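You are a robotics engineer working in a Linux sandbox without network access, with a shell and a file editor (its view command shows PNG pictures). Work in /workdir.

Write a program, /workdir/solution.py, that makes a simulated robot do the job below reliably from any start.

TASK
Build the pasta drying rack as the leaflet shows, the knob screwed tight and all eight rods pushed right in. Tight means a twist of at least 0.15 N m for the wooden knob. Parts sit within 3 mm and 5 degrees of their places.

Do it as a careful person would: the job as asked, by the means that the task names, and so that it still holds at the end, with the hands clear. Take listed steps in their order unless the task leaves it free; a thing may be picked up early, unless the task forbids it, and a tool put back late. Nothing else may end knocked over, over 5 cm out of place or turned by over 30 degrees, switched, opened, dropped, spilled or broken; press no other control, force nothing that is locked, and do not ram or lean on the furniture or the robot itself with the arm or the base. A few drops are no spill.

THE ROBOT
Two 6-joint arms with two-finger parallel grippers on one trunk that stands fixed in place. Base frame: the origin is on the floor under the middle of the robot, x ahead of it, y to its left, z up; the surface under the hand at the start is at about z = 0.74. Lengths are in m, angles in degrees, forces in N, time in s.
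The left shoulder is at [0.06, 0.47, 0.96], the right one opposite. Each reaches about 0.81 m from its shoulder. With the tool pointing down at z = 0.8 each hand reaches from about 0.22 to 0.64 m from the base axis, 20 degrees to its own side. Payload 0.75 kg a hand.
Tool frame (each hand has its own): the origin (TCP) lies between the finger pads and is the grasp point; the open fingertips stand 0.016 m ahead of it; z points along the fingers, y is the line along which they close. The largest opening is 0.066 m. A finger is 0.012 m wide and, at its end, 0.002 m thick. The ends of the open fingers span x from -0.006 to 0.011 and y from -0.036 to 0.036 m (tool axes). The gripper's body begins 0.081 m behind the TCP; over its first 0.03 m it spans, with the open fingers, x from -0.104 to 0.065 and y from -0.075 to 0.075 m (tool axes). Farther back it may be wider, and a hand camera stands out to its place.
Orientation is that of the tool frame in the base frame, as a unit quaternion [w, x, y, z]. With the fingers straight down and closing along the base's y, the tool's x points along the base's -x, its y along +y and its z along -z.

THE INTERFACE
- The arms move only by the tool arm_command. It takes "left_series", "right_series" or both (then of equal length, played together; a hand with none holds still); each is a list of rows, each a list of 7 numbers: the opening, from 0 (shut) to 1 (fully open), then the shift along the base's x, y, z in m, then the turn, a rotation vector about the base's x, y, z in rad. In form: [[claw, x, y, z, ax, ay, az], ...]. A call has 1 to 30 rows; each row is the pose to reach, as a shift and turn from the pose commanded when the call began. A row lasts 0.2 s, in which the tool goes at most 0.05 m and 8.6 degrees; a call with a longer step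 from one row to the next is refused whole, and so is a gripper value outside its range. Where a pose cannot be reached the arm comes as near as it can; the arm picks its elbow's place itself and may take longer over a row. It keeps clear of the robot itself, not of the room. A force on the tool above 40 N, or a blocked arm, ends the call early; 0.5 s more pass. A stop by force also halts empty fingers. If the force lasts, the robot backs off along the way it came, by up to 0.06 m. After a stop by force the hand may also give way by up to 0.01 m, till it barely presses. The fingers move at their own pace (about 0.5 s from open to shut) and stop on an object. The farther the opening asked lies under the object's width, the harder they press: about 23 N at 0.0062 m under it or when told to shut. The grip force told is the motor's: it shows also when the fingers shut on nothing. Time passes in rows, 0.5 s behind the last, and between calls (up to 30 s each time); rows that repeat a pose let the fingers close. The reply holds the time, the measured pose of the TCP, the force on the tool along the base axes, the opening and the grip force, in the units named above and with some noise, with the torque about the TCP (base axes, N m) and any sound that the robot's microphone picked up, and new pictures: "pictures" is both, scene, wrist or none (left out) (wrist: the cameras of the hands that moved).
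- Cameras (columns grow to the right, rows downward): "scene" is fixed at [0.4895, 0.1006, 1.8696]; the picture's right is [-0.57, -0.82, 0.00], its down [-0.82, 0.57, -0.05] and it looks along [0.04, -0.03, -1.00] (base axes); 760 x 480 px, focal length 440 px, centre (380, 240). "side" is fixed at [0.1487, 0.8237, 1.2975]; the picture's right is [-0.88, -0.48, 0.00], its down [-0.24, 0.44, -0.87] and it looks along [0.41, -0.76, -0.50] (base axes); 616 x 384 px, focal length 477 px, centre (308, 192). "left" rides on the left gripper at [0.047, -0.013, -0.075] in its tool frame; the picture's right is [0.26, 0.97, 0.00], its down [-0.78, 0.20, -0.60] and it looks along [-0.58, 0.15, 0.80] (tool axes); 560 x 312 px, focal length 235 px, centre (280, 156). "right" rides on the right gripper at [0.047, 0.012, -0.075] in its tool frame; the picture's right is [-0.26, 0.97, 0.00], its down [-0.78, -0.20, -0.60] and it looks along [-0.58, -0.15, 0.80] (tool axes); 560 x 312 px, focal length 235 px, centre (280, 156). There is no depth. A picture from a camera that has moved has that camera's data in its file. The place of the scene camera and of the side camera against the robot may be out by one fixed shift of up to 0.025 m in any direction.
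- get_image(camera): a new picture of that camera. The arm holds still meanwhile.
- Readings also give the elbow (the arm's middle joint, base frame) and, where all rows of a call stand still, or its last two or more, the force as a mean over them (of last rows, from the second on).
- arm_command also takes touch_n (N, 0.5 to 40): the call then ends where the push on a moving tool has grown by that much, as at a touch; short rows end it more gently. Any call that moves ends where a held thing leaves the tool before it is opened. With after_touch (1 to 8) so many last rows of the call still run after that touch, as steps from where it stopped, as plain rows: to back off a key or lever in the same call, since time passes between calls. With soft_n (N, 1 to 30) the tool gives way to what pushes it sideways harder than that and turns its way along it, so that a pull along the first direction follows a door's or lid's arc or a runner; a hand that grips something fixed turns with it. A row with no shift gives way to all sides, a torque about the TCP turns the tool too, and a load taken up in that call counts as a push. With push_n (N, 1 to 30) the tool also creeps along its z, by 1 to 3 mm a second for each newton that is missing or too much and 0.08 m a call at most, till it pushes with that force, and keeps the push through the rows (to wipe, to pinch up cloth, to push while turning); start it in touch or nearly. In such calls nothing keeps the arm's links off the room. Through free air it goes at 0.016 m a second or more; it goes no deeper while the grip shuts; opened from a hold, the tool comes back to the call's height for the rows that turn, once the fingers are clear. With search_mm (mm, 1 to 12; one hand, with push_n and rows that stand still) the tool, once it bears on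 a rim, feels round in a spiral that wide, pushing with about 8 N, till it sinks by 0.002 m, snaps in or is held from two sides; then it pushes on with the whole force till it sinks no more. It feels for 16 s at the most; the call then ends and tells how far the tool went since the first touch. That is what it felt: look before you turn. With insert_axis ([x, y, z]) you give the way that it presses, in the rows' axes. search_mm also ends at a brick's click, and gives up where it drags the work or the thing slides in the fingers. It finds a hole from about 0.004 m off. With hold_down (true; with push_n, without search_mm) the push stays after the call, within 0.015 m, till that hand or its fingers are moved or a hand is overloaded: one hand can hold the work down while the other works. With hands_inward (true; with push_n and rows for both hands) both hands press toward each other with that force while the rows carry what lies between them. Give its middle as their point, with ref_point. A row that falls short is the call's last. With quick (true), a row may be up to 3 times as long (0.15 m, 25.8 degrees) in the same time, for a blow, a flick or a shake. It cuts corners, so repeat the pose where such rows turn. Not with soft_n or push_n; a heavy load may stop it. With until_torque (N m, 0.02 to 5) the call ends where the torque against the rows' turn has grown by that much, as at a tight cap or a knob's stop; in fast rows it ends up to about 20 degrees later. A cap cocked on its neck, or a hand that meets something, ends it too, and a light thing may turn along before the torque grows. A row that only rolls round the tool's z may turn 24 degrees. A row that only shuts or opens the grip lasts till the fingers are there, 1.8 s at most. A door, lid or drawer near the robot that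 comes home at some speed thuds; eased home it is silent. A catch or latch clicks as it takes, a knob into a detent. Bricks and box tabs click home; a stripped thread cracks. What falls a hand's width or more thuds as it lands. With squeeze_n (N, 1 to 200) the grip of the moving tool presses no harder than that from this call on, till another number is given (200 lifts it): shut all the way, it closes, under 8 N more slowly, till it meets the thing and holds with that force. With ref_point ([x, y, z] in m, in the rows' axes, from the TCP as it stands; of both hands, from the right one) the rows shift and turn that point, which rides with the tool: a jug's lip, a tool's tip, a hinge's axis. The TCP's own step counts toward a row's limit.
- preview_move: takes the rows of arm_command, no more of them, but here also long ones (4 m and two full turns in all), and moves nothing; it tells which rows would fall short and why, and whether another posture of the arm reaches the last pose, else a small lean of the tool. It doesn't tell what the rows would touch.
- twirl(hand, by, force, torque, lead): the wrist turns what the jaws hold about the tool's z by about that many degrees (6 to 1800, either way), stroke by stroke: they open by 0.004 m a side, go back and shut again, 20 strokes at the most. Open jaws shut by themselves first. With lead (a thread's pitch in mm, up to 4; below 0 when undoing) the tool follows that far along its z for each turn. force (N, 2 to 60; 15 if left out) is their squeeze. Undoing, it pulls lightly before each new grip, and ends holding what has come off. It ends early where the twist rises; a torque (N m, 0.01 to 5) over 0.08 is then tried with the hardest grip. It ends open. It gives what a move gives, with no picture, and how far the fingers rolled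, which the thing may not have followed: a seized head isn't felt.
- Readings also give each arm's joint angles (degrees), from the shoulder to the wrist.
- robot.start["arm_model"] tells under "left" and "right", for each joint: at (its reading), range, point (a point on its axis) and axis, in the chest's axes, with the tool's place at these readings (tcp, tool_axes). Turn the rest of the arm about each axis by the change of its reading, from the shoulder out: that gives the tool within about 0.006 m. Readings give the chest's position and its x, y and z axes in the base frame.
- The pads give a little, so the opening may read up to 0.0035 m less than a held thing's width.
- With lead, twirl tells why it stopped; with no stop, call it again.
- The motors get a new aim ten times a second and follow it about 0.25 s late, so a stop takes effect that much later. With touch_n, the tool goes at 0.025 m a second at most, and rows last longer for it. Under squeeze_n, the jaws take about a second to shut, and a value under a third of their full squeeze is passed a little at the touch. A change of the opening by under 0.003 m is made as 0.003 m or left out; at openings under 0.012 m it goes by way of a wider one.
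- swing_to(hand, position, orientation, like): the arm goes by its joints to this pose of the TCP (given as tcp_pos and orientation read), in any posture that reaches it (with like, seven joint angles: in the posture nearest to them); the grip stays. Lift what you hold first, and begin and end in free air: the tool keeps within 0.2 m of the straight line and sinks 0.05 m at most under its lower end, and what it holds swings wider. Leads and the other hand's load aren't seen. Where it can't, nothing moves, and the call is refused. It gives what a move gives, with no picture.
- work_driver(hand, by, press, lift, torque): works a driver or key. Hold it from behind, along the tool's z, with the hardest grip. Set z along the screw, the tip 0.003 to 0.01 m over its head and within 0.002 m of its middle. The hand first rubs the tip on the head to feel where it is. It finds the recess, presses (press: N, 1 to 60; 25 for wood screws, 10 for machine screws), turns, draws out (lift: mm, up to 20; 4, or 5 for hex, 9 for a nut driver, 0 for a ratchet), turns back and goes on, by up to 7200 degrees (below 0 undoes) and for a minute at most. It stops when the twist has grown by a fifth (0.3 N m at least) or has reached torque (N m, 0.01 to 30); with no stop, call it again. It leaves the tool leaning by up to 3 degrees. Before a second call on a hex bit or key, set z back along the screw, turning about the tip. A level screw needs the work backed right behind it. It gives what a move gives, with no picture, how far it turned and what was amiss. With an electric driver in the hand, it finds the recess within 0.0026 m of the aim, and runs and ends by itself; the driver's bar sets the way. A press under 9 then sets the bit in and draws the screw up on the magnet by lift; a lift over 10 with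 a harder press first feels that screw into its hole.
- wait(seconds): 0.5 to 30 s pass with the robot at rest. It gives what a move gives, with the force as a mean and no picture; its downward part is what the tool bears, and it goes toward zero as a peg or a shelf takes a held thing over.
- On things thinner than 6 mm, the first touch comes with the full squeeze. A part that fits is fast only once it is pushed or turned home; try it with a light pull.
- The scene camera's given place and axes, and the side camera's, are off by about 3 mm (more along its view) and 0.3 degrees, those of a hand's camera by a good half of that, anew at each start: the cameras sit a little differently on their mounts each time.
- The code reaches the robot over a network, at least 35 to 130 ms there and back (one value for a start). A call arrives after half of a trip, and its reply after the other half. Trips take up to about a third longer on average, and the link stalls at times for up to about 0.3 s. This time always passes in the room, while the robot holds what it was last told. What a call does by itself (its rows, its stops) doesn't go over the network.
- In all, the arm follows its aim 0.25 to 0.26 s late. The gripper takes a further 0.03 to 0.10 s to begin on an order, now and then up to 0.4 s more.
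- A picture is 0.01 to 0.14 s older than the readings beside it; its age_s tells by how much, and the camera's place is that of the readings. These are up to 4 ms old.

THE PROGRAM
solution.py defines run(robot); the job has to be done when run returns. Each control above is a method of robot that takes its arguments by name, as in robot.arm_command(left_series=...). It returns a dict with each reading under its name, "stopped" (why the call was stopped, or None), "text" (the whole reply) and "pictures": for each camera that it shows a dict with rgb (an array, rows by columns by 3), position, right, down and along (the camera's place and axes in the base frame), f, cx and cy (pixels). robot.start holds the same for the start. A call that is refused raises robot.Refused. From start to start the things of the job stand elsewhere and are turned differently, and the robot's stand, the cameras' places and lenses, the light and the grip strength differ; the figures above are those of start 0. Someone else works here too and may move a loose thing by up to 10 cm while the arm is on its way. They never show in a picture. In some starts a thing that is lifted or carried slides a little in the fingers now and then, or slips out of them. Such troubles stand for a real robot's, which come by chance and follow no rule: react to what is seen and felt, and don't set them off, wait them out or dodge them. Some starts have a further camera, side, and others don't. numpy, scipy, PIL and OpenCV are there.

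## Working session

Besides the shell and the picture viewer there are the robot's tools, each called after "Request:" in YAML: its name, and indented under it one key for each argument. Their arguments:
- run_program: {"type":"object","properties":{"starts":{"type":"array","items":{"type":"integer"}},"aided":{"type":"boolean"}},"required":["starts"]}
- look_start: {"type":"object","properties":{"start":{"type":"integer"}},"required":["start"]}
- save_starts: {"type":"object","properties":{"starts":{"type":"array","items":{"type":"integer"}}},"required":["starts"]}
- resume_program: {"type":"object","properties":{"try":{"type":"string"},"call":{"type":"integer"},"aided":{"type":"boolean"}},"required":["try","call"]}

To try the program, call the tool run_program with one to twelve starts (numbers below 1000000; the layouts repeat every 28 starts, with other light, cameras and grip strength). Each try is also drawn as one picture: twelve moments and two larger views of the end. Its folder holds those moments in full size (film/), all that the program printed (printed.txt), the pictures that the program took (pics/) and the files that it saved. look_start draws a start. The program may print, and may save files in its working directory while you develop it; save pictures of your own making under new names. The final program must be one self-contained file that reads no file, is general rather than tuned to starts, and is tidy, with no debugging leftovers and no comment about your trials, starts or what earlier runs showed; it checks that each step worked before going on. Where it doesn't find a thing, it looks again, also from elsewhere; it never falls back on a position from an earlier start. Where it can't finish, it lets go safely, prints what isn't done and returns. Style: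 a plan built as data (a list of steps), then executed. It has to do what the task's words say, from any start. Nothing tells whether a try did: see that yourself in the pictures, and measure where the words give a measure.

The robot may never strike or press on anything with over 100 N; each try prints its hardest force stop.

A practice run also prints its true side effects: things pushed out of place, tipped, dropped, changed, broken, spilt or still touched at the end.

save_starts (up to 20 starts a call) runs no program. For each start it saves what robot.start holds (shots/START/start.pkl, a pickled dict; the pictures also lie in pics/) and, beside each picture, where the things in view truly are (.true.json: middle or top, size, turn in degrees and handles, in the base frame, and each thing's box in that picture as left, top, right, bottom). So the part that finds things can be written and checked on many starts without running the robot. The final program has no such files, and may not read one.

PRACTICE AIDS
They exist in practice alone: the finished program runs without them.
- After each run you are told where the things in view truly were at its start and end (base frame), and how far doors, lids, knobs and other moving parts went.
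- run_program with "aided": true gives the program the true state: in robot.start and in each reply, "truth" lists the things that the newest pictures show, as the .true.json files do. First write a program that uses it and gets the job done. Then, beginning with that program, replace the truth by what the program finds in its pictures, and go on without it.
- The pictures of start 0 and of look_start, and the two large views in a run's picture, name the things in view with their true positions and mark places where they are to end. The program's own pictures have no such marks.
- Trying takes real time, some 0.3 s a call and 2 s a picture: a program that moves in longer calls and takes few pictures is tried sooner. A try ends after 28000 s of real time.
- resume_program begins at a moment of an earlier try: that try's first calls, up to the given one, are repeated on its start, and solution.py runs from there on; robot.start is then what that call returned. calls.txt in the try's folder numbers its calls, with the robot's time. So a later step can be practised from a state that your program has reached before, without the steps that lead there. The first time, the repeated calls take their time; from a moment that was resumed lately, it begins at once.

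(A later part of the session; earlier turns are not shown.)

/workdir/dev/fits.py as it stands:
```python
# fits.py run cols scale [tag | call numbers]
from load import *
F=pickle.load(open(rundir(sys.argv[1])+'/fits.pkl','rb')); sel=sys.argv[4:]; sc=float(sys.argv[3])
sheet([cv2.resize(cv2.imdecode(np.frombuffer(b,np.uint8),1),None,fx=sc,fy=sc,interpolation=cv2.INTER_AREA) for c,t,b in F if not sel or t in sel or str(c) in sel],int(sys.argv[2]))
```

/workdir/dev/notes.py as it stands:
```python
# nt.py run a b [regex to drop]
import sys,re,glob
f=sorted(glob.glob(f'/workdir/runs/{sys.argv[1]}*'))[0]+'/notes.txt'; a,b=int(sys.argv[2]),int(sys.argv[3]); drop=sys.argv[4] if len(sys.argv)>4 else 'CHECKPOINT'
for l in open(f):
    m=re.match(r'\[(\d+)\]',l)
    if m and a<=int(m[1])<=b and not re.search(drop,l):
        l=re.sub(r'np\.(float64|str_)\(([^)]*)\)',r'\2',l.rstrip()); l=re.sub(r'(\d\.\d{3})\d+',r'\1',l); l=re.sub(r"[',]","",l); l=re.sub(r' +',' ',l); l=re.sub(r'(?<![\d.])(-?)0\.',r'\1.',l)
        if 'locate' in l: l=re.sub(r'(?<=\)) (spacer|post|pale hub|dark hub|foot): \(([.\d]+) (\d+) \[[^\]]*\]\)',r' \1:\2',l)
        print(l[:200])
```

Request:
run_program:
  starts: [248,249,250,251,252,253,254,255,256,257,258,259]
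  aided: true

```text
start 248: the program ran to its end; ended at 663 s after 333 calls; force stops 0; side effects: none; picture: runs/037_start248/film.png
truly, at the start (base frame, m): marble foot middle [0.514, -0.046, 0.752], turned -21.0 degrees; square post middle [0.665, 0.252, 0.886], turned -81.0 degrees; pale hub middle [0.576, -0.317, 0.753], turned 83.0 degrees; green spacer middle [0.688, -0.347, 0.751], turned 89.0 degrees; dark hub middle [0.434, 0.142, 0.753], turned -133.0 degrees; rod middle [0.436, 0.378, 0.76], turned -80.0 degrees; rod middle [0.443, 0.338, 0.76], turned -80.0 degrees; rod middle [0.45, 0.299, 0.76], turned -80.0 degrees; rod middle [0.457, 0.259, 0.76], turned -80.0 degrees; rod middle [0.392, -0.212, 0.76], turned -82.0 degrees; rod middle [0.398, -0.251, 0.76], turned -82.0 degrees; rod middle [0.403, -0.291, 0.76], turned -82.0 degrees; rod middle [0.408, -0.331, 0.76], turned -82.0 degrees; wooden knob middle [0.492, -0.422, 0.755], turned -115.0 degrees; rod rest middle [0.4, -0.271, 0.749], turned -82.0 degrees; rod rest middle [0.446, 0.318, 0.749], turned -80.0 degrees
truly, at the end (base frame, m): marble foot middle [0.387, -0.064, 0.752], turned -25.0 degrees; square post middle [0.387, -0.064, 0.88], turned 154.0 degrees; pale hub middle [0.387, -0.064, 0.942], turned -25.0 degrees; green spacer middle [0.387, -0.064, 0.966], turned 155.0 degrees; dark hub middle [0.387, -0.064, 0.99], turned 110.0 degrees; rod middle [0.436, 0.378, 0.76], turned -80.0 degrees; rod middle [0.443, 0.338, 0.76], turned -80.0 degrees; rod middle [0.45, 0.299, 0.76], turned -80.0 degrees; rod middle [0.457, 0.259, 0.76], turned -80.0 degrees; rod middle [0.392, -0.212, 0.76], turned -82.0 degrees; rod middle [0.398, -0.251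, 0.76], turned -82.0 degrees; rod middle [0.403, -0.291, 0.76], turned -82.0 degrees; rod middle [0.408, -0.331, 0.76], turned -82.0 degrees; wooden knob middle [0.387, -0.064, 1.024], turned -47.0 degrees; rod rest middle [0.446, 0.318, 0.749], turned -80.0 degrees; rod rest middle [0.4, -0.271, 0.749], turned -82.0 degrees
Stopped: the right hand cannot reach there. Not done: screw the knob tight; push rod 1 into the pale hub; push rod 2 into the pale hub; push rod 3 into the pale hub; push rod 4 into the pale hub; push rod 1 into the dark hub; push rod 2 into the dark hub; push rod 3 into the dark hub; push rod 4 into the dark hub; check rod 1 of the pale hub; check rod 1 of the dark hub; check rod 3 of the pale hub; check rod 3 of the dark hub; check rod 2 of the pale hub; check rod 2 of the dark hub; check rod 4 of the pale hub; check rod 4 of the dark hub.

start 249: the program ran to its end; ended at 1544 s after 828 calls; force stops 0; side effects: none; picture: runs/037_start249/film.png
truly, at the start (base frame, m): marble foot middle [0.468, -0.093, 0.752], turned 90.0 degrees; square post middle [0.523, 0.127, 0.886], turned -100.0 degrees; pale hub middle [0.696, -0.38, 0.753], turned 151.0 degrees; green spacer middle [0.651, -0.152, 0.751], turned -2.0 degrees; dark hub middle [0.657, 0.267, 0.753], turned -88.0 degrees; rod middle [0.493, 0.353, 0.76], turned -110.0 degrees; rod middle [0.479, 0.315, 0.76], turned -110.0 degrees; rod middle [0.465, 0.278, 0.76], turned -110.0 degrees; rod middle [0.451, 0.24, 0.76], turned -110.0 degrees; rod middle [0.429, -0.244, 0.76], turned -107.0 degrees; rod middle [0.418, -0.283, 0.76], turned -107.0 degrees; rod middle [0.406, -0.321, 0.76], turned -107.0 degrees; rod middle [0.395, -0.359, 0.76],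 turned -107.0 degrees; wooden knob middle [0.51, -0.454, 0.755], turned -35.0 degrees; rod rest middle [0.412, -0.302, 0.749], turned -107.0 degrees; post holder middle [0.523, 0.127, 0.755], turned -100.0 degrees
truly, at the end (base frame, m): marble foot middle [0.293, -0.07, 0.752], turned 90.0 degrees; square post middle [0.293, -0.07, 0.88], turned -180.0 degrees; pale hub middle [0.294, -0.07, 0.942], turned -90.0 degrees; green spacer middle [0.294, -0.07, 0.966], turned 90.0 degrees; dark hub middle [0.294, -0.07, 0.99], turned -135.0 degrees; rod middle [0.364, -0.001, 0.986], turned 137.0 degrees; rod middle [0.225, 0.001, 0.987], turned -136.0 degrees; rod middle [0.195, -0.072, 0.938], turned -90.0 degrees; rod middle [0.296, 0.029, 0.938], turned 179.0 degrees; rod middle [0.293, -0.168, 0.939], turned 0.0 degrees; rod middle [0.392, -0.068, 0.938], turned 90.0 degrees; rod middle [0.364, -0.138, 0.986], turned -135.0 degrees; rod middle [0.224, -0.139, 0.987], turned 133.0 degrees; wooden knob middle [0.293, -0.07, 1.018], turned 91.0 degrees; rod rest middle [0.413, -0.3, 0.749], turned -107.0 degrees; rod rest middle [0.47, 0.292, 0.749], turned -111.0 degrees
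The rack is built.

start 250: the program ran to its end; ended at 1788 s after 916 calls; force stops 0; side effects: none; picture: runs/037_start250/film.png
truly, at the start (base frame, m): marble foot middle [0.413, 0.031, 0.752], turned -73.0 degrees; square post middle [0.681, 0.244, 0.886], turned -55.0 degrees; pale hub middle [0.623, 0.013, 0.753], turned 111.0 degrees; green spacer middle [0.572, -0.116, 0.751], turned 68.0 degrees; dark hub middle [0.777, 0.401, 0.753], turned -60.0 degrees; rod middle [0.421, 0.317, 0.76], turned -97.0 degrees; rod middle [0.416, 0.278, 0.76], turned -97.0 degrees; rod middle [0.412, 0.238, 0.76], turned -97.0 degrees; rod middle [0.407, 0.198, 0.76], turned -97.0 degrees; rod middle [0.458, -0.198, 0.76], turned -82.0 degrees; rod middle [0.464, -0.237, 0.76], turned -82.0 degrees; rod middle [0.469, -0.277, 0.76], turned -82.0 degrees; rod middle [0.474, -0.317, 0.76], turned -82.0 degrees; wooden knob middle [0.49, -0.478, 0.755], turned 171.0 degrees; rod rest middle [0.466, -0.257, 0.749], turned -82.0 degrees; rod rest middle [0.414, 0.258, 0.749], turned -97.0 degrees
truly, at the end (base frame, m): marble foot middle [0.317, -0.07, 0.752], turned -76.0 degrees; square post middle [0.316, -0.07, 0.88], turned -76.0 degrees; pale hub middle [0.316, -0.071, 0.942], turned 104.0 degrees; green spacer middle [0.316, -0.07, 0.966], turned 104.0 degrees; dark hub middle [0.316, -0.071, 0.99], turned -122.0 degrees; rod middle [0.232, -0.02, 0.987], turned -122.0 degrees; rod middle [0.369, 0.013, 0.986], turned -26.0 degrees; rod middle [0.412, -0.049, 0.938], turned -84.0 degrees; rod middle [0.294, 0.025, 0.938], turned 13.0 degrees; rod middle [0.34, -0.166, 0.938], turned 14.0 degrees; rod middle [0.22, -0.092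, 0.938], turned -77.0 degrees; rod middle [0.263, -0.153, 0.986], turned -32.0 degrees; rod middle [0.4, -0.122, 0.987], turned 58.0 degrees; wooden knob middle [0.316, -0.07, 1.018], turned 155.0 degrees; rod rest middle [0.414, 0.256, 0.749], turned -96.0 degrees
The rack is built.

start 251: the program ran to its end; ended at 2552 s after 1389 calls; force stops 0; side effects: none; picture: runs/037_start251/film.png
truly, at the start (base frame, m): marble foot middle [0.511, -0.006, 0.752], turned -157.0 degrees; square post middle [0.695, 0.253, 0.886], turned -97.0 degrees; pale hub middle [0.524, -0.216, 0.753], turned -57.0 degrees; green spacer middle [0.64, -0.115, 0.751], turned -7.0 degrees; dark hub middle [0.458, 0.154, 0.753], turned 94.0 degrees; rod middle [0.438, 0.379, 0.76], turned -65.0 degrees; rod middle [0.454, 0.343, 0.76], turned -65.0 degrees; rod middle [0.471, 0.306, 0.76], turned -65.0 degrees; rod middle [0.488, 0.27, 0.76], turned -65.0 degrees; rod middle [0.336, -0.178, 0.76], turned -68.0 degrees; rod middle [0.351, -0.215, 0.76], turned -68.0 degrees; rod middle [0.366, -0.252, 0.76], turned -68.0 degrees; rod middle [0.381, -0.29, 0.76], turned -68.0 degrees; wooden knob middle [0.718, -0.424, 0.755], turned 68.0 degrees; rod rest middle [0.358, -0.234, 0.749], turned -68.0 degrees; rod rest middle [0.463, 0.325, 0.749], turned -65.0 degrees
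truly, at the end (base frame, m): marble foot middle [0.325, 0.072, 0.752], turned -161.0 degrees; square post middle [0.325, 0.072, 0.88], turned 109.0 degrees; pale hub middle [0.325, 0.072, 0.942], turned 19.0 degrees; green spacer middle [0.325, 0.072, 0.966], turned 19.0 degrees; dark hub middle [0.325, 0.072, 0.99], turned 64.0 degrees; rod middle [0.237, 0.115, 0.986], turned -116.0 degrees; rod middle [0.369, 0.161, 0.986], turned -26.0 degrees; rod middle [0.419, 0.103, 0.938], turned -71.0 degrees; rod middle [0.295, 0.166, 0.938], turned 11.0 degrees; rod middle [0.359, -0.02, 0.938], turned 20.0 degrees; rod middle [0.233, 0.039, 0.938], turned -63.0 degrees; rod middle [0.281, -0.015, 0.986], turned -26.0 degrees; rod middle [0.414, 0.03, 0.987], turned 63.0 degrees; wooden knob middle [0.325, 0.072, 1.018], turned 125.0 degrees; rod rest middle [0.461, 0.328, 0.749], turned -65.0 degrees; rod rest middle [0.358, -0.233, 0.749], turned -68.0 degrees
The rack is built.

start 252: the program ran to its end; ended at 1668 s after 865 calls; force stops 0; side effects: none; picture: runs/037_start252/film.png
truly, at the start (base frame, m): marble foot middle [0.481, 0.09, 0.752], turned 59.0 degrees; square post middle [0.816, 0.268, 0.886], turned -117.0 degrees; pale hub middle [0.668, 0.109, 0.753], turned -173.0 degrees; green spacer middle [0.557, -0.363, 0.751], turned 119.0 degrees; dark hub middle [0.697, 0.429, 0.753], turned -40.0 degrees; rod middle [0.529, 0.435, 0.76], turned -93.0 degrees; rod middle [0.527, 0.395, 0.76], turned -93.0 degrees; rod middle [0.525, 0.355, 0.76], turned -93.0 degrees; rod middle [0.523, 0.315, 0.76], turned -93.0 degrees; rod middle [0.559, -0.163, 0.76], turned -113.0 degrees; rod middle [0.544, -0.2, 0.76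], turned -113.0 degrees; rod middle [0.528, -0.237, 0.76], turned -113.0 degrees; rod middle [0.513, -0.274, 0.76], turned -113.0 degrees; wooden knob middle [0.765, -0.37, 0.755], turned -179.0 degrees; rod rest middle [0.536, -0.218, 0.749], turned -113.0 degrees
truly, at the end (base frame, m): marble foot middle [0.329, 0.081, 0.752], turned 57.0 degrees; square post middle [0.329, 0.081, 0.88], turned 147.0 degrees; pale hub middle [0.329, 0.08, 0.942], turned 57.0 degrees; green spacer middle [0.33, 0.081, 0.966], turned 57.0 degrees; dark hub middle [0.329, 0.08, 0.99], turned 12.0 degrees; rod middle [0.426, 0.099, 0.986], turned 102.0 degrees; rod middle [0.308, 0.177, 0.986], turned -168.0 degrees; rod middle [0.247, 0.134, 0.938], turned -124.0 degrees; rod middle [0.383, 0.163, 0.938], turned 147.0 degrees; rod middle [0.275, -0.001, 0.939], turned 55.0 degrees; rod middle [0.413, 0.028, 0.939], turned 58.0 degrees; rod middle [0.347, -0.017, 0.986], turned 7.0 degrees; rod middle [0.233, 0.06, 0.987], turned 103.0 degrees; wooden knob middle [0.329, 0.081, 1.018], turned -112.0 degrees; rod rest middle [0.526, 0.373, 0.749], turned -93.0 degrees
The rack is built.

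start 253: the program ran to its end; ended at 1748 s after 911 calls; force stops 0; side effects: none; picture: runs/037_start253/film.png
truly, at the start (base frame, m): marble foot middle [0.53, 0.115, 0.752], turned 89.0 degrees; square post middle [0.706, 0.257, 0.886], turned -73.0 degrees; pale hub middle [0.519, -0.107, 0.753], turned 54.0 degrees; green spacer middle [0.563, -0.26, 0.751], turned 4.0 degrees; dark hub middle [0.582, 0.349, 0.753], turned -105.0 degrees; rod middle [0.41, 0.355, 0.76], turned -81.0 degrees; rod middle [0.416, 0.315, 0.76], turned -81.0 degrees; rod middle [0.422, 0.276, 0.76], turned -81.0 degrees; rod middle [0.428, 0.236, 0.76], turned -81.0 degrees; rod middle [0.392, -0.238, 0.76], turned -108.0 degrees; rod middle [0.38, -0.276, 0.76], turned -108.0 degrees; rod middle [0.368, -0.314, 0.76], turned -108.0 degrees; rod middle [0.356, -0.352, 0.76], turned -108.0 degrees; wooden knob middle [0.683, -0.497, 0.755], turned -16.0 degrees; rod rest middle [0.374, -0.295, 0.749], turned -108.0 degrees; rod rest middle [0.419, 0.296, 0.749], turned -81.0 degrees
truly, at the end (base frame, m): marble foot middle [0.306, 0.061, 0.752], turned 104.0 degrees; square post middle [0.306, 0.061, 0.88], turned -166.0 degrees; pale hub middle [0.306, 0.061, 0.942], turned -166.0 degrees; green spacer middle [0.306, 0.062, 0.966], turned 104.0 degrees; dark hub middle [0.306, 0.061, 0.99], turned 149.0 degrees; rod middle [0.222, 0.112, 0.986], turned -121.0 degrees; rod middle [0.357, 0.146, 0.986], turned 150.0 degrees; rod middle [0.402, 0.084, 0.938], turned -75.0 degrees; rod middle [0.282, 0.157, 0.938], turned 13.0 degrees; rod middle [0.33, -0.034, 0.939], turned 14.0 degrees; rod middle [0.211, 0.037, 0.938], turned 104.0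 degrees; rod middle [0.257, -0.024, 0.986], turned 149.0 degrees; rod middle [0.391, 0.01, 0.987], turned -122.0 degrees; wooden knob middle [0.306, 0.061, 1.018], turned -11.0 degrees; rod rest middle [0.374, -0.293, 0.749], turned -108.0 degrees; rod rest middle [0.419, 0.295, 0.749], turned -81.0 degrees
The rack is built.

start 254: the program ran to its end; ended at 2152 s after 1119 calls; force stops 0; side effects: none; picture: runs/037_start254/film.png
truly, at the start (base frame, m): marble foot middle [0.376, 0.097, 0.752], turned 90.0 degrees; square post middle [0.789, 0.274, 0.886], turned -80.0 degrees; pale hub middle [0.541, 0.068, 0.753], turned 116.0 degrees; green spacer middle [0.643, -0.374, 0.751], turned 167.0 degrees; dark hub middle [0.522, 0.425, 0.753], turned -30.0 degrees; rod middle [0.442, 0.331, 0.76], turned -94.0 degrees; rod middle [0.44, 0.291, 0.76], turned -94.0 degrees; rod middle [0.437, 0.251, 0.76], turned -94.0 degrees; rod middle [0.434, 0.211, 0.76], turned -94.0 degrees; rod middle [0.479, -0.184, 0.76], turned -103.0 degrees; rod middle [0.47, -0.223, 0.76], turned -103.0 degrees; rod middle [0.461, -0.262, 0.76], turned -103.0 degrees; rod middle [0.452, -0.301, 0.76], turned -103.0 degrees; wooden knob middle [0.771, -0.317, 0.755], turned -101.0 degrees; rod rest middle [0.466, -0.242, 0.749], turned -103.0 degrees; rod rest middle [0.438, 0.271, 0.749], turned -94.0 degrees
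truly, at the end (base frame, m): marble foot middle [0.376, 0.097, 0.752], turned 90.0 degrees; square post middle [0.377, 0.097, 0.88], turned -180.0 degrees; pale hub middle [0.377, 0.097, 0.942], turned 178.0 degrees; green spacer middle [0.377, 0.097, 0.966], turned 179.0 degrees; dark hub middle [0.377, 0.097, 0.99], turned 44.0 degrees; rod middle [0.449, 0.164, 0.987], turned 134.0 degrees; rod middle [0.308, 0.167, 0.986], turned -136.0 degrees; rod middle [0.278, 0.101, 0.938], turned -100.0 degrees; rod middle [0.381, 0.195, 0.938], turned -2.0 degrees; rod middle [0.374, -0.002, 0.938], turned 91.0 degrees; rod middle [0.475, 0.092, 0.938], turned 79.0 degrees; rod middle [0.446, 0.027, 0.986], turned -47.0 degrees; rod middle [0.307, 0.027, 0.986], turned 135.0 degrees; wooden knob middle [0.377, 0.097, 1.018], turned -71.0 degrees; rod rest middle [0.438, 0.269, 0.749], turned -94.0 degrees
The rack is built.

start 255: the program ran to its end; ended at 1516 s after 787 calls; force stops 0; side effects: none; picture: runs/037_start255/film.png
truly, at the start (base frame, m): marble foot middle [0.565, 0.003, 0.752], turned 44.0 degrees; square post middle [0.641, 0.238, 0.886], turned -85.0 degrees; pale hub middle [0.498, -0.156, 0.753], turned -96.0 degrees; green spacer middle [0.405, -0.161, 0.751], turned -121.0 degrees; dark hub middle [0.463, 0.453, 0.753], turned -73.0 degrees; rod middle [0.393, 0.306, 0.76], turned -92.0 degrees; rod middle [0.391, 0.266, 0.76], turned -92.0 degrees; rod middle [0.39, 0.226, 0.76], turned -92.0 degrees; rod middle [0.389, 0.186, 0.76], turned -92.0 degrees; rod middle [0.526, -0.274, 0.76], turned -80.0 degrees; rod middle [0.533, -0.314, 0.76], turned -80.0 degrees; rod middle [0.541, -0.353, 0.76],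 turned -80.0 degrees; rod middle [0.548, -0.392, 0.76], turned -80.0 degrees; wooden knob middle [0.701, -0.498, 0.755], turned 122.0 degrees; rod rest middle [0.537, -0.333, 0.749], turned -80.0 degrees; rod rest middle [0.391, 0.246, 0.749], turned -92.0 degrees
truly, at the end (base frame, m): marble foot middle [0.336, -0.087, 0.752], turned 53.0 degrees; square post middle [0.336, -0.087, 0.88], turned -127.0 degrees; pale hub middle [0.336, -0.086, 0.942], turned -128.0 degrees; green spacer middle [0.336, -0.086, 0.966], turned -128.0 degrees; dark hub middle [0.336, -0.086, 0.99], turned -82.0 degrees; rod middle [0.433, -0.074, 0.986], turned 98.0 degrees; rod middle [0.324, 0.011, 0.986], turned -172.0 degrees; rod middle [0.258, -0.025, 0.938], turned -135.0 degrees; rod middle [0.398, -0.01, 0.938], turned -38.0 degrees; rod middle [0.276, -0.164, 0.938], turned -37.0 degrees; rod middle [0.415, -0.145, 0.939], turned 53.0 degrees; rod middle [0.349, -0.184, 0.986], turned 8.0 degrees; rod middle [0.238, -0.1, 0.986], turned -82.0 degrees; wooden knob middle [0.336, -0.087, 1.018], turned -126.0 degrees
The rack is built.

start 256: the program ran to its end; ended at 1693 s after 872 calls; force stops 0; side effects: none; picture: runs/037_start256/film.png
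truly, at the start (base frame, m): marble foot middle [0.531, -0.014, 0.752], turned 7.0 degrees; square post middle [0.638, 0.296, 0.886], turned -91.0 degrees; pale hub middle [0.608, -0.231, 0.753], turned 36.0 degrees; green spacer middle [0.545, -0.327, 0.751], turned -60.0 degrees; dark hub middle [0.671, 0.164, 0.753], turned -64.0 degrees; rod middle [0.463, 0.279, 0.76], turned -92.0 degrees; rod middle [0.462, 0.239, 0.76], turned -92.0 degrees; rod middle [0.46, 0.199, 0.76], turned -92.0 degrees; rod middle [0.458, 0.16, 0.76], turned -92.0 degrees; rod middle [0.411, -0.182, 0.76], turned -85.0 degrees; rod middle [0.415, -0.222, 0.76], turned -85.0 degrees; rod middle [0.418, -0.262, 0.76], turned -85.0 degrees; rod middle [0.421, -0.302, 0.76], turned -85.0 degrees; wooden knob middle [0.515, -0.528, 0.755], turned -64.0 degrees; rod rest middle [0.416, -0.242, 0.749], turned -85.0 degrees; rod rest middle [0.461, 0.219, 0.749], turned -92.0 degrees
truly, at the end (base frame, m): marble foot middle [0.32, -0.072, 0.752], turned -10.0 degrees; square post middle [0.32, -0.072, 0.88], turned 170.0 degrees; pale hub middle [0.32, -0.072, 0.942], turned -11.0 degrees; green spacer middle [0.319, -0.072, 0.966], turned 169.0 degrees; dark hub middle [0.32, -0.073, 0.99], turned -55.0 degrees; rod middle [0.401, -0.016, 0.986], turned 126.0 degrees; rod middle [0.262, 0.008, 0.986], turned -145.0 degrees; rod middle [0.222, -0.055, 0.938], turned -101.0 degrees; rod middle [0.338, 0.025, 0.938], turned 170.0 degrees; rod middle [0.302, -0.169, 0.939], turned -11.0 degrees; rod middle [0.417, -0.089, 0.939], turned 79.0 degrees; rod middle [0.377, -0.153, 0.986], turned 35.0 degrees; rod middle [0.24, -0.129, 0.986], turned -55.0 degrees; wooden knob middle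 [0.32, -0.072, 1.018], turned -86.0 degrees
The rack is built.

start 257: the program ran to its end; ended at 1836 s after 947 calls; force stops 0; side effects: none; picture: runs/037_start257/film.png
truly, at the start (base frame, m): marble foot middle [0.553, 0.022, 0.752], turned 53.0 degrees; square post middle [0.771, 0.15, 0.886], turned -97.0 degrees; pale hub middle [0.41, -0.186, 0.753], turned 80.0 degrees; green spacer middle [0.513, -0.135, 0.751], turned 25.0 degrees; dark hub middle [0.738, 0.306, 0.753], turned -80.0 degrees; rod middle [0.53, 0.309, 0.76], turned -67.0 degrees; rod middle [0.546, 0.273, 0.76], turned -67.0 degrees; rod middle [0.562, 0.236, 0.76], turned -67.0 degrees; rod middle [0.578, 0.199, 0.76], turned -67.0 degrees; rod middle [0.616, -0.223, 0.76], turned -98.0 degrees; rod middle [0.611, -0.262, 0.76], turned -98.0 degrees; rod middle [0.605, -0.302, 0.76], turned -98.0 degrees; rod middle [0.6, -0.342, 0.76], turned -98.0 degrees; wooden knob middle [0.715, -0.447, 0.755], turned -102.0 degrees; rod rest middle [0.554, 0.254, 0.749], turned -67.0 degrees; rod rest middle [0.608, -0.282, 0.749], turned -98.0 degrees
truly, at the end (base frame, m): marble foot middle [0.355, 0.088, 0.752], turned 77.0 degrees; square post middle [0.355, 0.088, 0.88], turned 167.0 degrees; pale hub middle [0.355, 0.088, 0.942], turned 77.0 degrees; green spacer middle [0.355, 0.088, 0.966], turned -13.0 degrees; dark hub middle [0.355, 0.088, 0.99], turned -148.0 degrees; rod middle [0.439, 0.139, 0.986], turned -58.0 degrees; rod middle [0.304, 0.172, 0.986], turned -148.0 degrees; rod middle [0.26, 0.112, 0.938], turned -103.0 degrees; rod middle [0.379, 0.184, 0.939], turned 166.0 degrees; rod middle [0.334, -0.008, 0.938], turned -14.0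 degrees; rod middle [0.451, 0.067, 0.938], turned -14.0 degrees; rod middle [0.409, 0.006, 0.986], turned 33.0 degrees; rod middle [0.273, 0.035, 0.987], turned -56.0 degrees; wooden knob middle [0.355, 0.088, 1.018], turned -23.0 degrees
The rack is built.

start 258: the program ran to its end; ended at 1767 s after 964 calls; force stops 0; side effects: none; picture: runs/037_start258/film.png
truly, at the start (base frame, m): marble foot middle [0.383, -0.108, 0.752], turned -178.0 degrees; square post middle [0.671, 0.243, 0.886], turned -117.0 degrees; pale hub middle [0.628, -0.408, 0.753], turned 89.0 degrees; green spacer middle [0.593, -0.167, 0.751], turned 148.0 degrees; dark hub middle [0.656, 0.352, 0.753], turned -95.0 degrees; rod middle [0.344, 0.192, 0.76], turned -76.0 degrees; rod middle [0.354, 0.153, 0.76], turned -76.0 degrees; rod middle [0.364, 0.114, 0.76], turned -76.0 degrees; rod middle [0.374, 0.076, 0.76], turned -76.0 degrees; rod middle [0.466, -0.255, 0.76], turned -97.0 degrees; rod middle [0.461, -0.295, 0.76], turned -97.0 degrees; rod middle [0.456, -0.335, 0.76], turned -97.0 degrees; rod middle [0.451, -0.374, 0.76], turned -97.0 degrees; wooden knob middle [0.682, -0.478, 0.755], turned 134.0 degrees; rod rest middle [0.359, 0.134, 0.749], turned -76.0 degrees; rod rest middle [0.459, -0.315, 0.749], turned -97.0 degrees
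truly, at the end (base frame, m): marble foot middle [0.383, -0.108, 0.752], turned -178.0 degrees; square post middle [0.383, -0.108, 0.88], turned -178.0 degrees; pale hub middle [0.383, -0.108, 0.942], turned 1.0 degrees; green spacer middle [0.383, -0.108, 0.966], turned 91.0 degrees; dark hub middle [0.383, -0.108, 0.99], turned -134.0 degrees; rod middle [0.311, -0.042, 0.986], turned 47.0 degrees; rod middle [0.453, -0.039, 0.986], turned -44.0 degrees; rod middle [0.285, -0.112, 0.938], turned -88.0 degrees; rod middle [0.381, -0.01, 0.938], turned 8.0 degrees; rod middle [0.384, -0.207, 0.938], turned -180.0 degrees; rod middle [0.481, -0.104, 0.938], turned 92.0 degrees; rod middle [0.314, -0.177, 0.986], turned -45.0 degrees; rod middle [0.454, -0.176, 0.987], turned 45.0 degrees; wooden knob middle [0.383, -0.108, 1.018], turned -160.0 degrees; rod rest middle [0.459, -0.315, 0.749], turned -97.0 degrees
The rack is built.

start 259: the program ran to its end; ended at 1556 s after 833 calls; force stops 0; side effects: none; picture: runs/037_start259/film.png
truly, at the start (base frame, m): marble foot middle [0.586, 0.157, 0.752], turned 70.0 degrees; square post middle [0.656, 0.318, 0.886], turned -90.0 degrees; pale hub middle [0.605, -0.054, 0.753], turned 156.0 degrees; green spacer middle [0.456, -0.051, 0.751], turned 23.0 degrees; dark hub middle [0.701, 0.554, 0.753], turned -33.0 degrees; rod middle [0.428, 0.425, 0.76], turned -58.0 degrees; rod middle [0.45, 0.392, 0.76], turned -58.0 degrees; rod middle [0.471, 0.358, 0.76], turned -58.0 degrees; rod middle [0.492, 0.324, 0.76], turned -58.0 degrees; rod middle [0.431, -0.171, 0.76], turned -115.0 degrees; rod middle [0.415, -0.207, 0.76], turned -115.0 degrees; rod middle [0.398, -0.243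, 0.76], turned -115.0 degrees; rod middle [0.381, -0.279, 0.76], turned -115.0 degrees; wooden knob middle [0.664, -0.16, 0.755], turned -69.0 degrees; rod rest middle [0.406, -0.225, 0.749], turned -115.0 degrees; rod rest middle [0.46, 0.375, 0.749], turned -58.0 degrees
truly, at the end (base frame, m): marble foot middle [0.32, 0.078, 0.752], turned 77.0 degrees; square post middle [0.32, 0.078, 0.88], turned 167.0 degrees; pale hub middle [0.32, 0.078, 0.942], turned 167.0 degrees; green spacer middle [0.32, 0.078, 0.966], turned -13.0 degrees; dark hub middle [0.32, 0.078, 0.99], turned -58.0 degrees; rod middle [0.403, 0.13, 0.986], turned -57.0 degrees; rod middle [0.267, 0.161, 0.986], turned 32.0 degrees; rod middle [0.224, 0.101, 0.938], turned -104.0 degrees; rod middle [0.342, 0.174, 0.938], turned 167.0 degrees; rod middle [0.3, -0.018, 0.939], turned -5.0 degrees; rod middle [0.416, 0.057, 0.938], turned 169.0 degrees; rod middle [0.374, -0.004, 0.986], turned 32.0 degrees; rod middle [0.237, 0.025, 0.986], turned -58.0 degrees; wooden knob middle [0.32, 0.078, 1.018], turned -61.0 degrees; rod rest middle [0.462, 0.371, 0.749], turned -58.0 degrees
The rack is built.
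```

```bash
cd /workdir; python3 dev/notes.py 037_start248 40 140 'CHECKPOINT|vantage|survey' | cut -c1-190 | head -60
```

```text
[40] adjust {left: ([.22 .13 .01 -2.53 -.08 .95] [-2.5 -1.4 .6]) right: ([.22 .17 .21 .16 -1.3 2.47] [2.7 .7 2.0])}
[40] adjust {left: ([.23 .12 .01 -2.53 -.08 .96] [-2.3 -1.4 .6]) right: ([.22 .16 .21 .16 -1.3 2.48] [2.9 .8 2.1])}
[40] STEP bring the foot within reach 139.0 38
[41] review foot 1.87
[41] review spacer 1.71
[41] review dark hub 1.74
[41] review knob 1.62
[41] review pale hub 1.6
[41] review post 1.51
[41] drag right [[.517 -.041] [.492 -.045] [.467 -.049] [.443 -.053] [.418 -.057] [.393 -.06] [.368 -.064] [.343 -.068] [.319 -.072]] []
[45] locate [right] 2 {foot: (.97 152 [-.1 -.6 -1.2 .1 .2 .0])}
[47] settle 0 [ .38 -.85 -.17]
[49] locate [right] 2 {foot: (.96 77 [.2 -.2 -.1 .0 -.1 .0])}
[51] dragged [ .49 -.05 .78] [ 2.56 -2.5 .63] ([.494 -.05 .752] -21.0 0)
[52] dragged [ .47 -.05 .78] [ 3.14 -3.38 .46] ([.47 -.055 .752] -21.0 0)
[53] dragged [ .44 -.05 .78] [ 1.2 -3.95 .14] ([.443 -.059 .752] -22.0 0)
[54] dragged [ .42 -.06 .78] [-1.05 -4.4 .41] ([.416 -.064 .752] -23.0 0)
[55] dragged [ .39 -.06 .78] [ .41 -4.17 .46] ([.393 -.067 .752] -23.0 0)
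[56] dragged [ .37 -.06 .78] [ .21 -3.68 .42] ([.368 -.071 .752] -24.0 0)
[57] dragged [ .34 -.07 .78] [-.71 -4.24 .53] ([.342 -.075 .752] -24.0 0)
[58] dragged [ .32 -.07 .78] [ .08 -4.02 .68] ([.318 -.078 .752] -24.0 0)
[62] locate [right] 5 {foot: (.98 160 [2.4 1.0 .5 .1 .0 -3.3])}
[65] review foot 1.85
[65] review spacer 1.71
[65] review dark hub 1.76
[65] review knob 1.61
[65] review pale hub 1.61
[65] review post 1.5
[65] STEP stand the post in the foot 201.2 47
[66] review foot 1.85
[66] review spacer 1.7
[66] review dark hub 1.76
[66] review knob 1.63
[66] review pale hub 1.61
[66] review post 1.5
[66] fetch post .0 left [-. 6.93 84. ] 60
[70] locate [left] 1.5 {post: (.87 127 [-2.8 -.4 -1.9 .1 -.4 3.0])}
[71] settle 0 [ .77 1.54 -1.72]
[72] locate [left] 1.5 {post: (.82 102 [.2 -.0 -.7 -.0 .1 .3])}
[75] settle 1 [ 1.8 .77 -.9 ]
[76] locate [left] .7 {post: (.87 120 [1.9 .7 .1 -.0 .5 -3.0])}
[77] closed post 23.1 28.0 [-1.05 .32 .32] ([.665 .251 .886] -81.0 0)
[79] locate [left] 1.0 {post: (.93 61 [-.9 .1 1.5 .2 -.0 -.1])}
[87] locate [left right] 1 {post: (.86 192 [1.0 -.5 .0 -.7 2.0 -.4]) foot:.19}
[87] locate [left right] 4 {post: (.86 193 [.6 -.5 -.2 -.7 2.1 -.4]) foot:.22}
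[87] locate [left right] 9 {post: (.86 192 [5.0 -.6 2.3 -.7 2.0 -.3]) foot:.24}
[89] locate [left right] 1 {post: (.86 192 [.6 -.5 .0 -.7 1.9 -.4]) foot:.16}
[89] locate [left right] 4 {post: (.86 190 [.1 -.5 -.5 -.7 2.1 -.4]) foot:.21}
[89] locate [left right] 9 {post: (.85 189 [2.2 -.5 .7 -.7 2.1 -.4]) foot:.21}
[89] TROUBLE the post and its place are not both to be seen
[97] review foot .52
[97] review spacer 1.72
[97] review dark hub 1.72
[97] review knob 1.64
[97] review pale hub 1.62
[98] search scene [(foot 1.82 [.391 -.06 .74])]
[98] search scene [(foot 1.1 [.391 -.06 .74])]
[98] search scene [(foot 1.1 [.391 -.06 .74])]
[100] search right [(foot 1.65 [.391 -.059 .74])]
[107] locate [left right] 1 {post: (.79 140 [-.3 -.6 -.7 -.2 2.0 -.0]) foot:.76}
```

```bash
cd /workdir; for d in runs/037_start*; do echo "${d: -3}: $(grep -E 'TROUBLE' $d/notes.txt | sed -E 's/TROUBLE //; s/the (left|right) arm was stopped.*held thing left.*/SLIP/' | cut -c1-60 | tr '\n' ';' | cut -c1-420)"; done; grep -c eased runs/037_*/notes.txt | tr '\n' ' ' | sed 's/runs.037_start//g; s/.notes.txt//g'
```

```text
248: [89] the post and its place are not both to be seen ;[300] the right hand cannot reach there ;[309] the right hand cannot reach there ;[315] the right hand cannot reach there ;[321] the right hand cannot reach there ;[327] the right hand cannot reach there ;[333] the right hand cannot reach there ;
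249: 
250: [634] SLIP;[860] the fingers have no room at the rod 2 ;
251: [45] the dark hub is not where it was ;[202] the post does not go in ;[411] the post does not go in ;[510] the post does not go in ;
252: [71] the fingers have no room at the post ;
253: [62] the foot did not come along ;
254: [190] the dark hub is not where it was ;[251] the fingers have no room at the knob ;[509] the rod 5 and its place are not both to be seen ;[630] the rod 5 does not go in ;[717] the fingers have no room at the rod 6 ;[1082] the rod 6 cannot be reached to push it home ;
255: 
256: [400] SLIP;
257: [146] SLIP;[814] the rod 5 is out of reach ;[822] the rod 5 is out of reach ;
258: [237] the knob is not where it was ;
259: [686] the rod 8 is out of reach ;[694] the rod 8 is out of reach ;
248:0 249:0 250:0 251:0 252:1 253:0 254:5 255:0 256:0 257:1 258:3 259:0 
```

```bash
cd /workdir; grep -h -E 'TROUBLE' runs/03[1-7]*/notes.txt | sed -E 's/^\[[0-9]+\] TROUBLE //; s/rod [0-9]/rod/; s/the (left|right) arm was stopped.*held thing left.*/SLIP/; s/in row [0-9]+//' | cut -c1-70 | sort | uniq -c | sort -rn | grep -E 'both|where it was'; python3 dev/notes.py 037_start251 100 215 'CHECKPOINT|review|locate|settle' | cut -c1-150 | head -64
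```

```text
     21 the post and its place are not both to be seen 
     12 the rod and its place are not both to be seen 
      5 the knob is not where it was 
      3 the spacer is not where it was 
      3 the knob and its place are not both to be seen 
      3 the dark hub is not where it was 
      3 the dark hub and its place are not both to be seen 
      2 the pale hub is not where it was 
      1 the rod is not where it was 
      1 the foot is not where it was 
[105] STEP stand the post in the foot 314.1 84
[106] fetch post .0 left [ . -5.66 153.66] 45
[115] closed post 23.2 33.4 [ .9 -1.66 -.42] ([.694 .253 .886] -97.0 0)
[119] vantage right .7 ([.0 .0] 86 20 193 .0)
[124] misfit 22.3 5.0 1.1 41 ([.323 .071 .921] -69.0 1) ([.323 .071 .921] -69.0 1)
[129] misfit 4.3 2.1 .5 23 ([.325 .073 .902] -69.0 0) ([.325 .073 .902] -69.0 0)
[137] misfit .6 2.6 .3 20 ([.325 .074 .902] -69.0 0) ([.325 .074 .902] -69.0 0)
[141] misfit 7.5 .5 .2 27 ([.323 .076 .905] -69.0 0) ([.323 .076 .905] -69.0 0)
[142] enter 1 True 1.2 5.5 1.1 ([.325 .075 .899] -71.0 1)
[145] misfit 12.0 6.0 1.3 31 ([.322 .076 .91] -70.0 1) ([.322 .076 .91] -70.0 1)
[150] misfit .8 2.8 .6 20 ([.324 .074 .901] -70.0 0) ([.324 .074 .901] -70.0 0)
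[154] misfit 5.7 .2 .2 25 ([.322 .077 .905] -69.0 0) ([.322 .077 .905] -69.0 0)
[155] enter 1 True .0 4.2 .8 ([.324 .076 .899] -70.0 0)
[156] enter 2 True -.2 3.8 2.5 ([.324 .076 .899] -72.0 0)
[157] enter 3 True -.1 4.3 .6 ([.325 .075 .899] -70.0 1)
[160] misfit 15.3 2.7 1.1 34 ([.322 .075 .913] -69.0 1) ([.322 .075 .913] -69.0 1)
[163] misfit .3 1.6 .1 19 ([.322 .076 .901] -69.0 0) ([.322 .076 .901] -69.0 0)
[167] misfit 4.8 .3 .2 24 ([.322 .077 .905] -69.0 0) ([.322 .077 .905] -69.0 0)
[168] enter 1 True -.9 2.9 .9 ([.323 .077 .899] -70.0 1)
[169] enter 2 True -.9 3.0 2.4 ([.323 .077 .899] -72.0 1)
[170] enter 3 True -1.2 3.7 .7 ([.324 .075 .899] -70.0 1)
[171] enter 4 True -1.1 3.9 1.8 ([.324 .077 .899] -68.0 1)
[172] enter 5 True -1.1 2.9 2.4 ([.323 .077 .899] -72.0 0)
[173] enter 6 True -1.1 4.6 .5 ([.325 .076 .899] -70.0 1)
[176] misfit 16.6 2.4 1.4 36 ([.324 .077 .914] -69.0 1) ([.324 .077 .914] -69.0 1)
[179] misfit -.0 .8 .4 19 ([.323 .077 .9] -69.0 0) ([.323 .077 .9] -69.0 0)
[180] enter 1 True -1.1 2.5 .5 ([.323 .077 .899] -70.0 0)
[181] enter 2 True -1.0 3.3 2.4 ([.323 .077 .899] -72.0 1)
[182] enter 3 True -1.3 3.3 .7 ([.324 .076 .899] -69.0 1)
[183] enter 4 True -1.2 3.5 1.7 ([.324 .077 .899] -67.0 1)
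[184] enter 5 True -1.0 2.7 2.5 ([.322 .076 .899] -71.0 0)
[185] enter 6 True -1.3 3.1 .4 ([.324 .076 .899] -69.0 1)
[189] misfit 17.5 3.9 2.3 36 ([.321 .079 .915] -67.0 1) ([.321 .079 .915] -67.0 1)
[192] misfit 4.6 1.2 .3 24 ([.322 .077 .902] -69.0 0) ([.322 .077 .902] -69.0 0)
[200] misfit 4.0 1.0 .2 23 ([.323 .076 .901] -69.0 0) ([.323 .076 .901] -69.0 0)
[201] enter 1 True 1.5 4.8 1.2 ([.324 .077 .899] -70.0 1)
[202] TROUBLE the post does not go in
[212] vantage right 1.6 ([.0 .0] 112 20 193 .0)
```

```bash
cd /workdir; python3 dev/notes.py 037_start251 90 160 'CHECKPOINT|review|settle|misfit|enter' | cut -c1-150 | tail -22;  grep -E '^\[(124|129|141|154)\] locate' runs/037_start251/notes.txt | sed -E "s/np\.float64\(([^)]*)\)/\1/g; s/[',]//g" | cut -c1-300; python3 dev/fits.py 037_start251 2 1.0 124 154
```

```text
[94] dragged [.41 .03 .78] [1.31 2.95 1.49] ([.419 .034 .752] -161.0 0)
[95] dragged [.39 .04 .78] [1.58 3.32 1.27] ([.396 .043 .752] -161.0 0)
[96] dragged [.37 .05 .78] [.63 3.66 1.16] ([.372 .053 .752] -161.0 0)
[97] dragged [.34 .06 .78] [1.11 3.34 1.05] ([.349 .063 .752] -161.0 0)
[98] dragged [.32 .07 .78] [1.39 2.92 1.06] ([.325 .072 .752] -161.0 0)
[102] locate [left] 5 {foot: (.97 156 [1.3 -2.6 -.6 .3 -.1 -3.4])}
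[105] STEP stand the post in the foot 314.1 84
[106] fetch post .0 left [ . -5.66 153.66] 45
[110] locate [left] 1.5 {post: (.76 146 [1.5 -1.4 1.0 -.0 -.1 1.1])}
[112] locate [left] 1.5 {post: (.75 192 [-.1 -1.1 -.5 -.2 .2 -1.0])}
[114] locate [left] .7 {post: (.8 172 [.2 -.4 .2 -.0 -.3 -.5])}
[115] closed post 23.2 33.4 [ .9 -1.66 -.42] ([.694 .253 .886] -97.0 0)
[117] locate [left] 1.0 {post: (.77 148 [-.5 -.7 -.3 .4 -.4 .2])}
[119] vantage right .7 ([.0 .0] 86 20 193 .0)
[124] locate [left right] 1 {post: (.7 250 [.3 -.1 -.5 -.0 .7 -.0]) foot:.84}
[129] locate [left right] 1 {post: (.74 241 [.2 .0 -.0 -.1 -.1 -.1]) foot:.86}
[137] locate [left right] 1 {post: (.76 248 [.3 .0 .2 -.1 -.0 -.1]) foot:.86}
[141] locate [left right] 1 {post: (.77 247 [-.3 .0 -.2 -.0 .1 .0]) foot:.83}
[145] locate [left right] 1 {post: (.71 259 [-.1 -.0 .0 -.1 .9 .6]) foot:.83}
[150] locate [left right] 1 {post: (.78 252 [.0 -.1 -.0 .3 -.0 .2]) foot:.86}
[154] locate [left right] 1 {post: (.75 241 [.1 -.0 -.2 .0 .1 -.0]) foot:.86}
[160] locate [left right] 1 {post: (.76 237 [-.2 -.0 .0 -.3 .5 .5]) foot:.82}
[124] locate [left right] 1 {post: (0.7 250 [0.3 -0.1 -0.5 -0.0 0.7 -0.0]) foot: (0.84 169 [0.3 0.0 0.5 -0.1 -0.0 -0.1])}
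[129] locate [left right] 1 {post: (0.74 241 [0.2 0.0 -0.0 -0.1 -0.1 -0.1]) foot: (0.86 161 [-0.8 1.1 -0.7 -0.1 -0.1 -0.2])}
[141] locate [left right] 1 {post: (0.77 247 [-0.3 0.0 -0.2 -0.0 0.1 0.0]) foot: (0.83 159 [-0.1 -0.3 -3.4 -0.1 0.0 -0.0])}
[154] locate [left right] 1 {post: (0.75 241 [0.1 -0.0 -0.2 0.0 0.1 -0.0]) foot: (0.86 159 [-0.3 0.2 -1.0 0.0 0.0 -0.1])}
```

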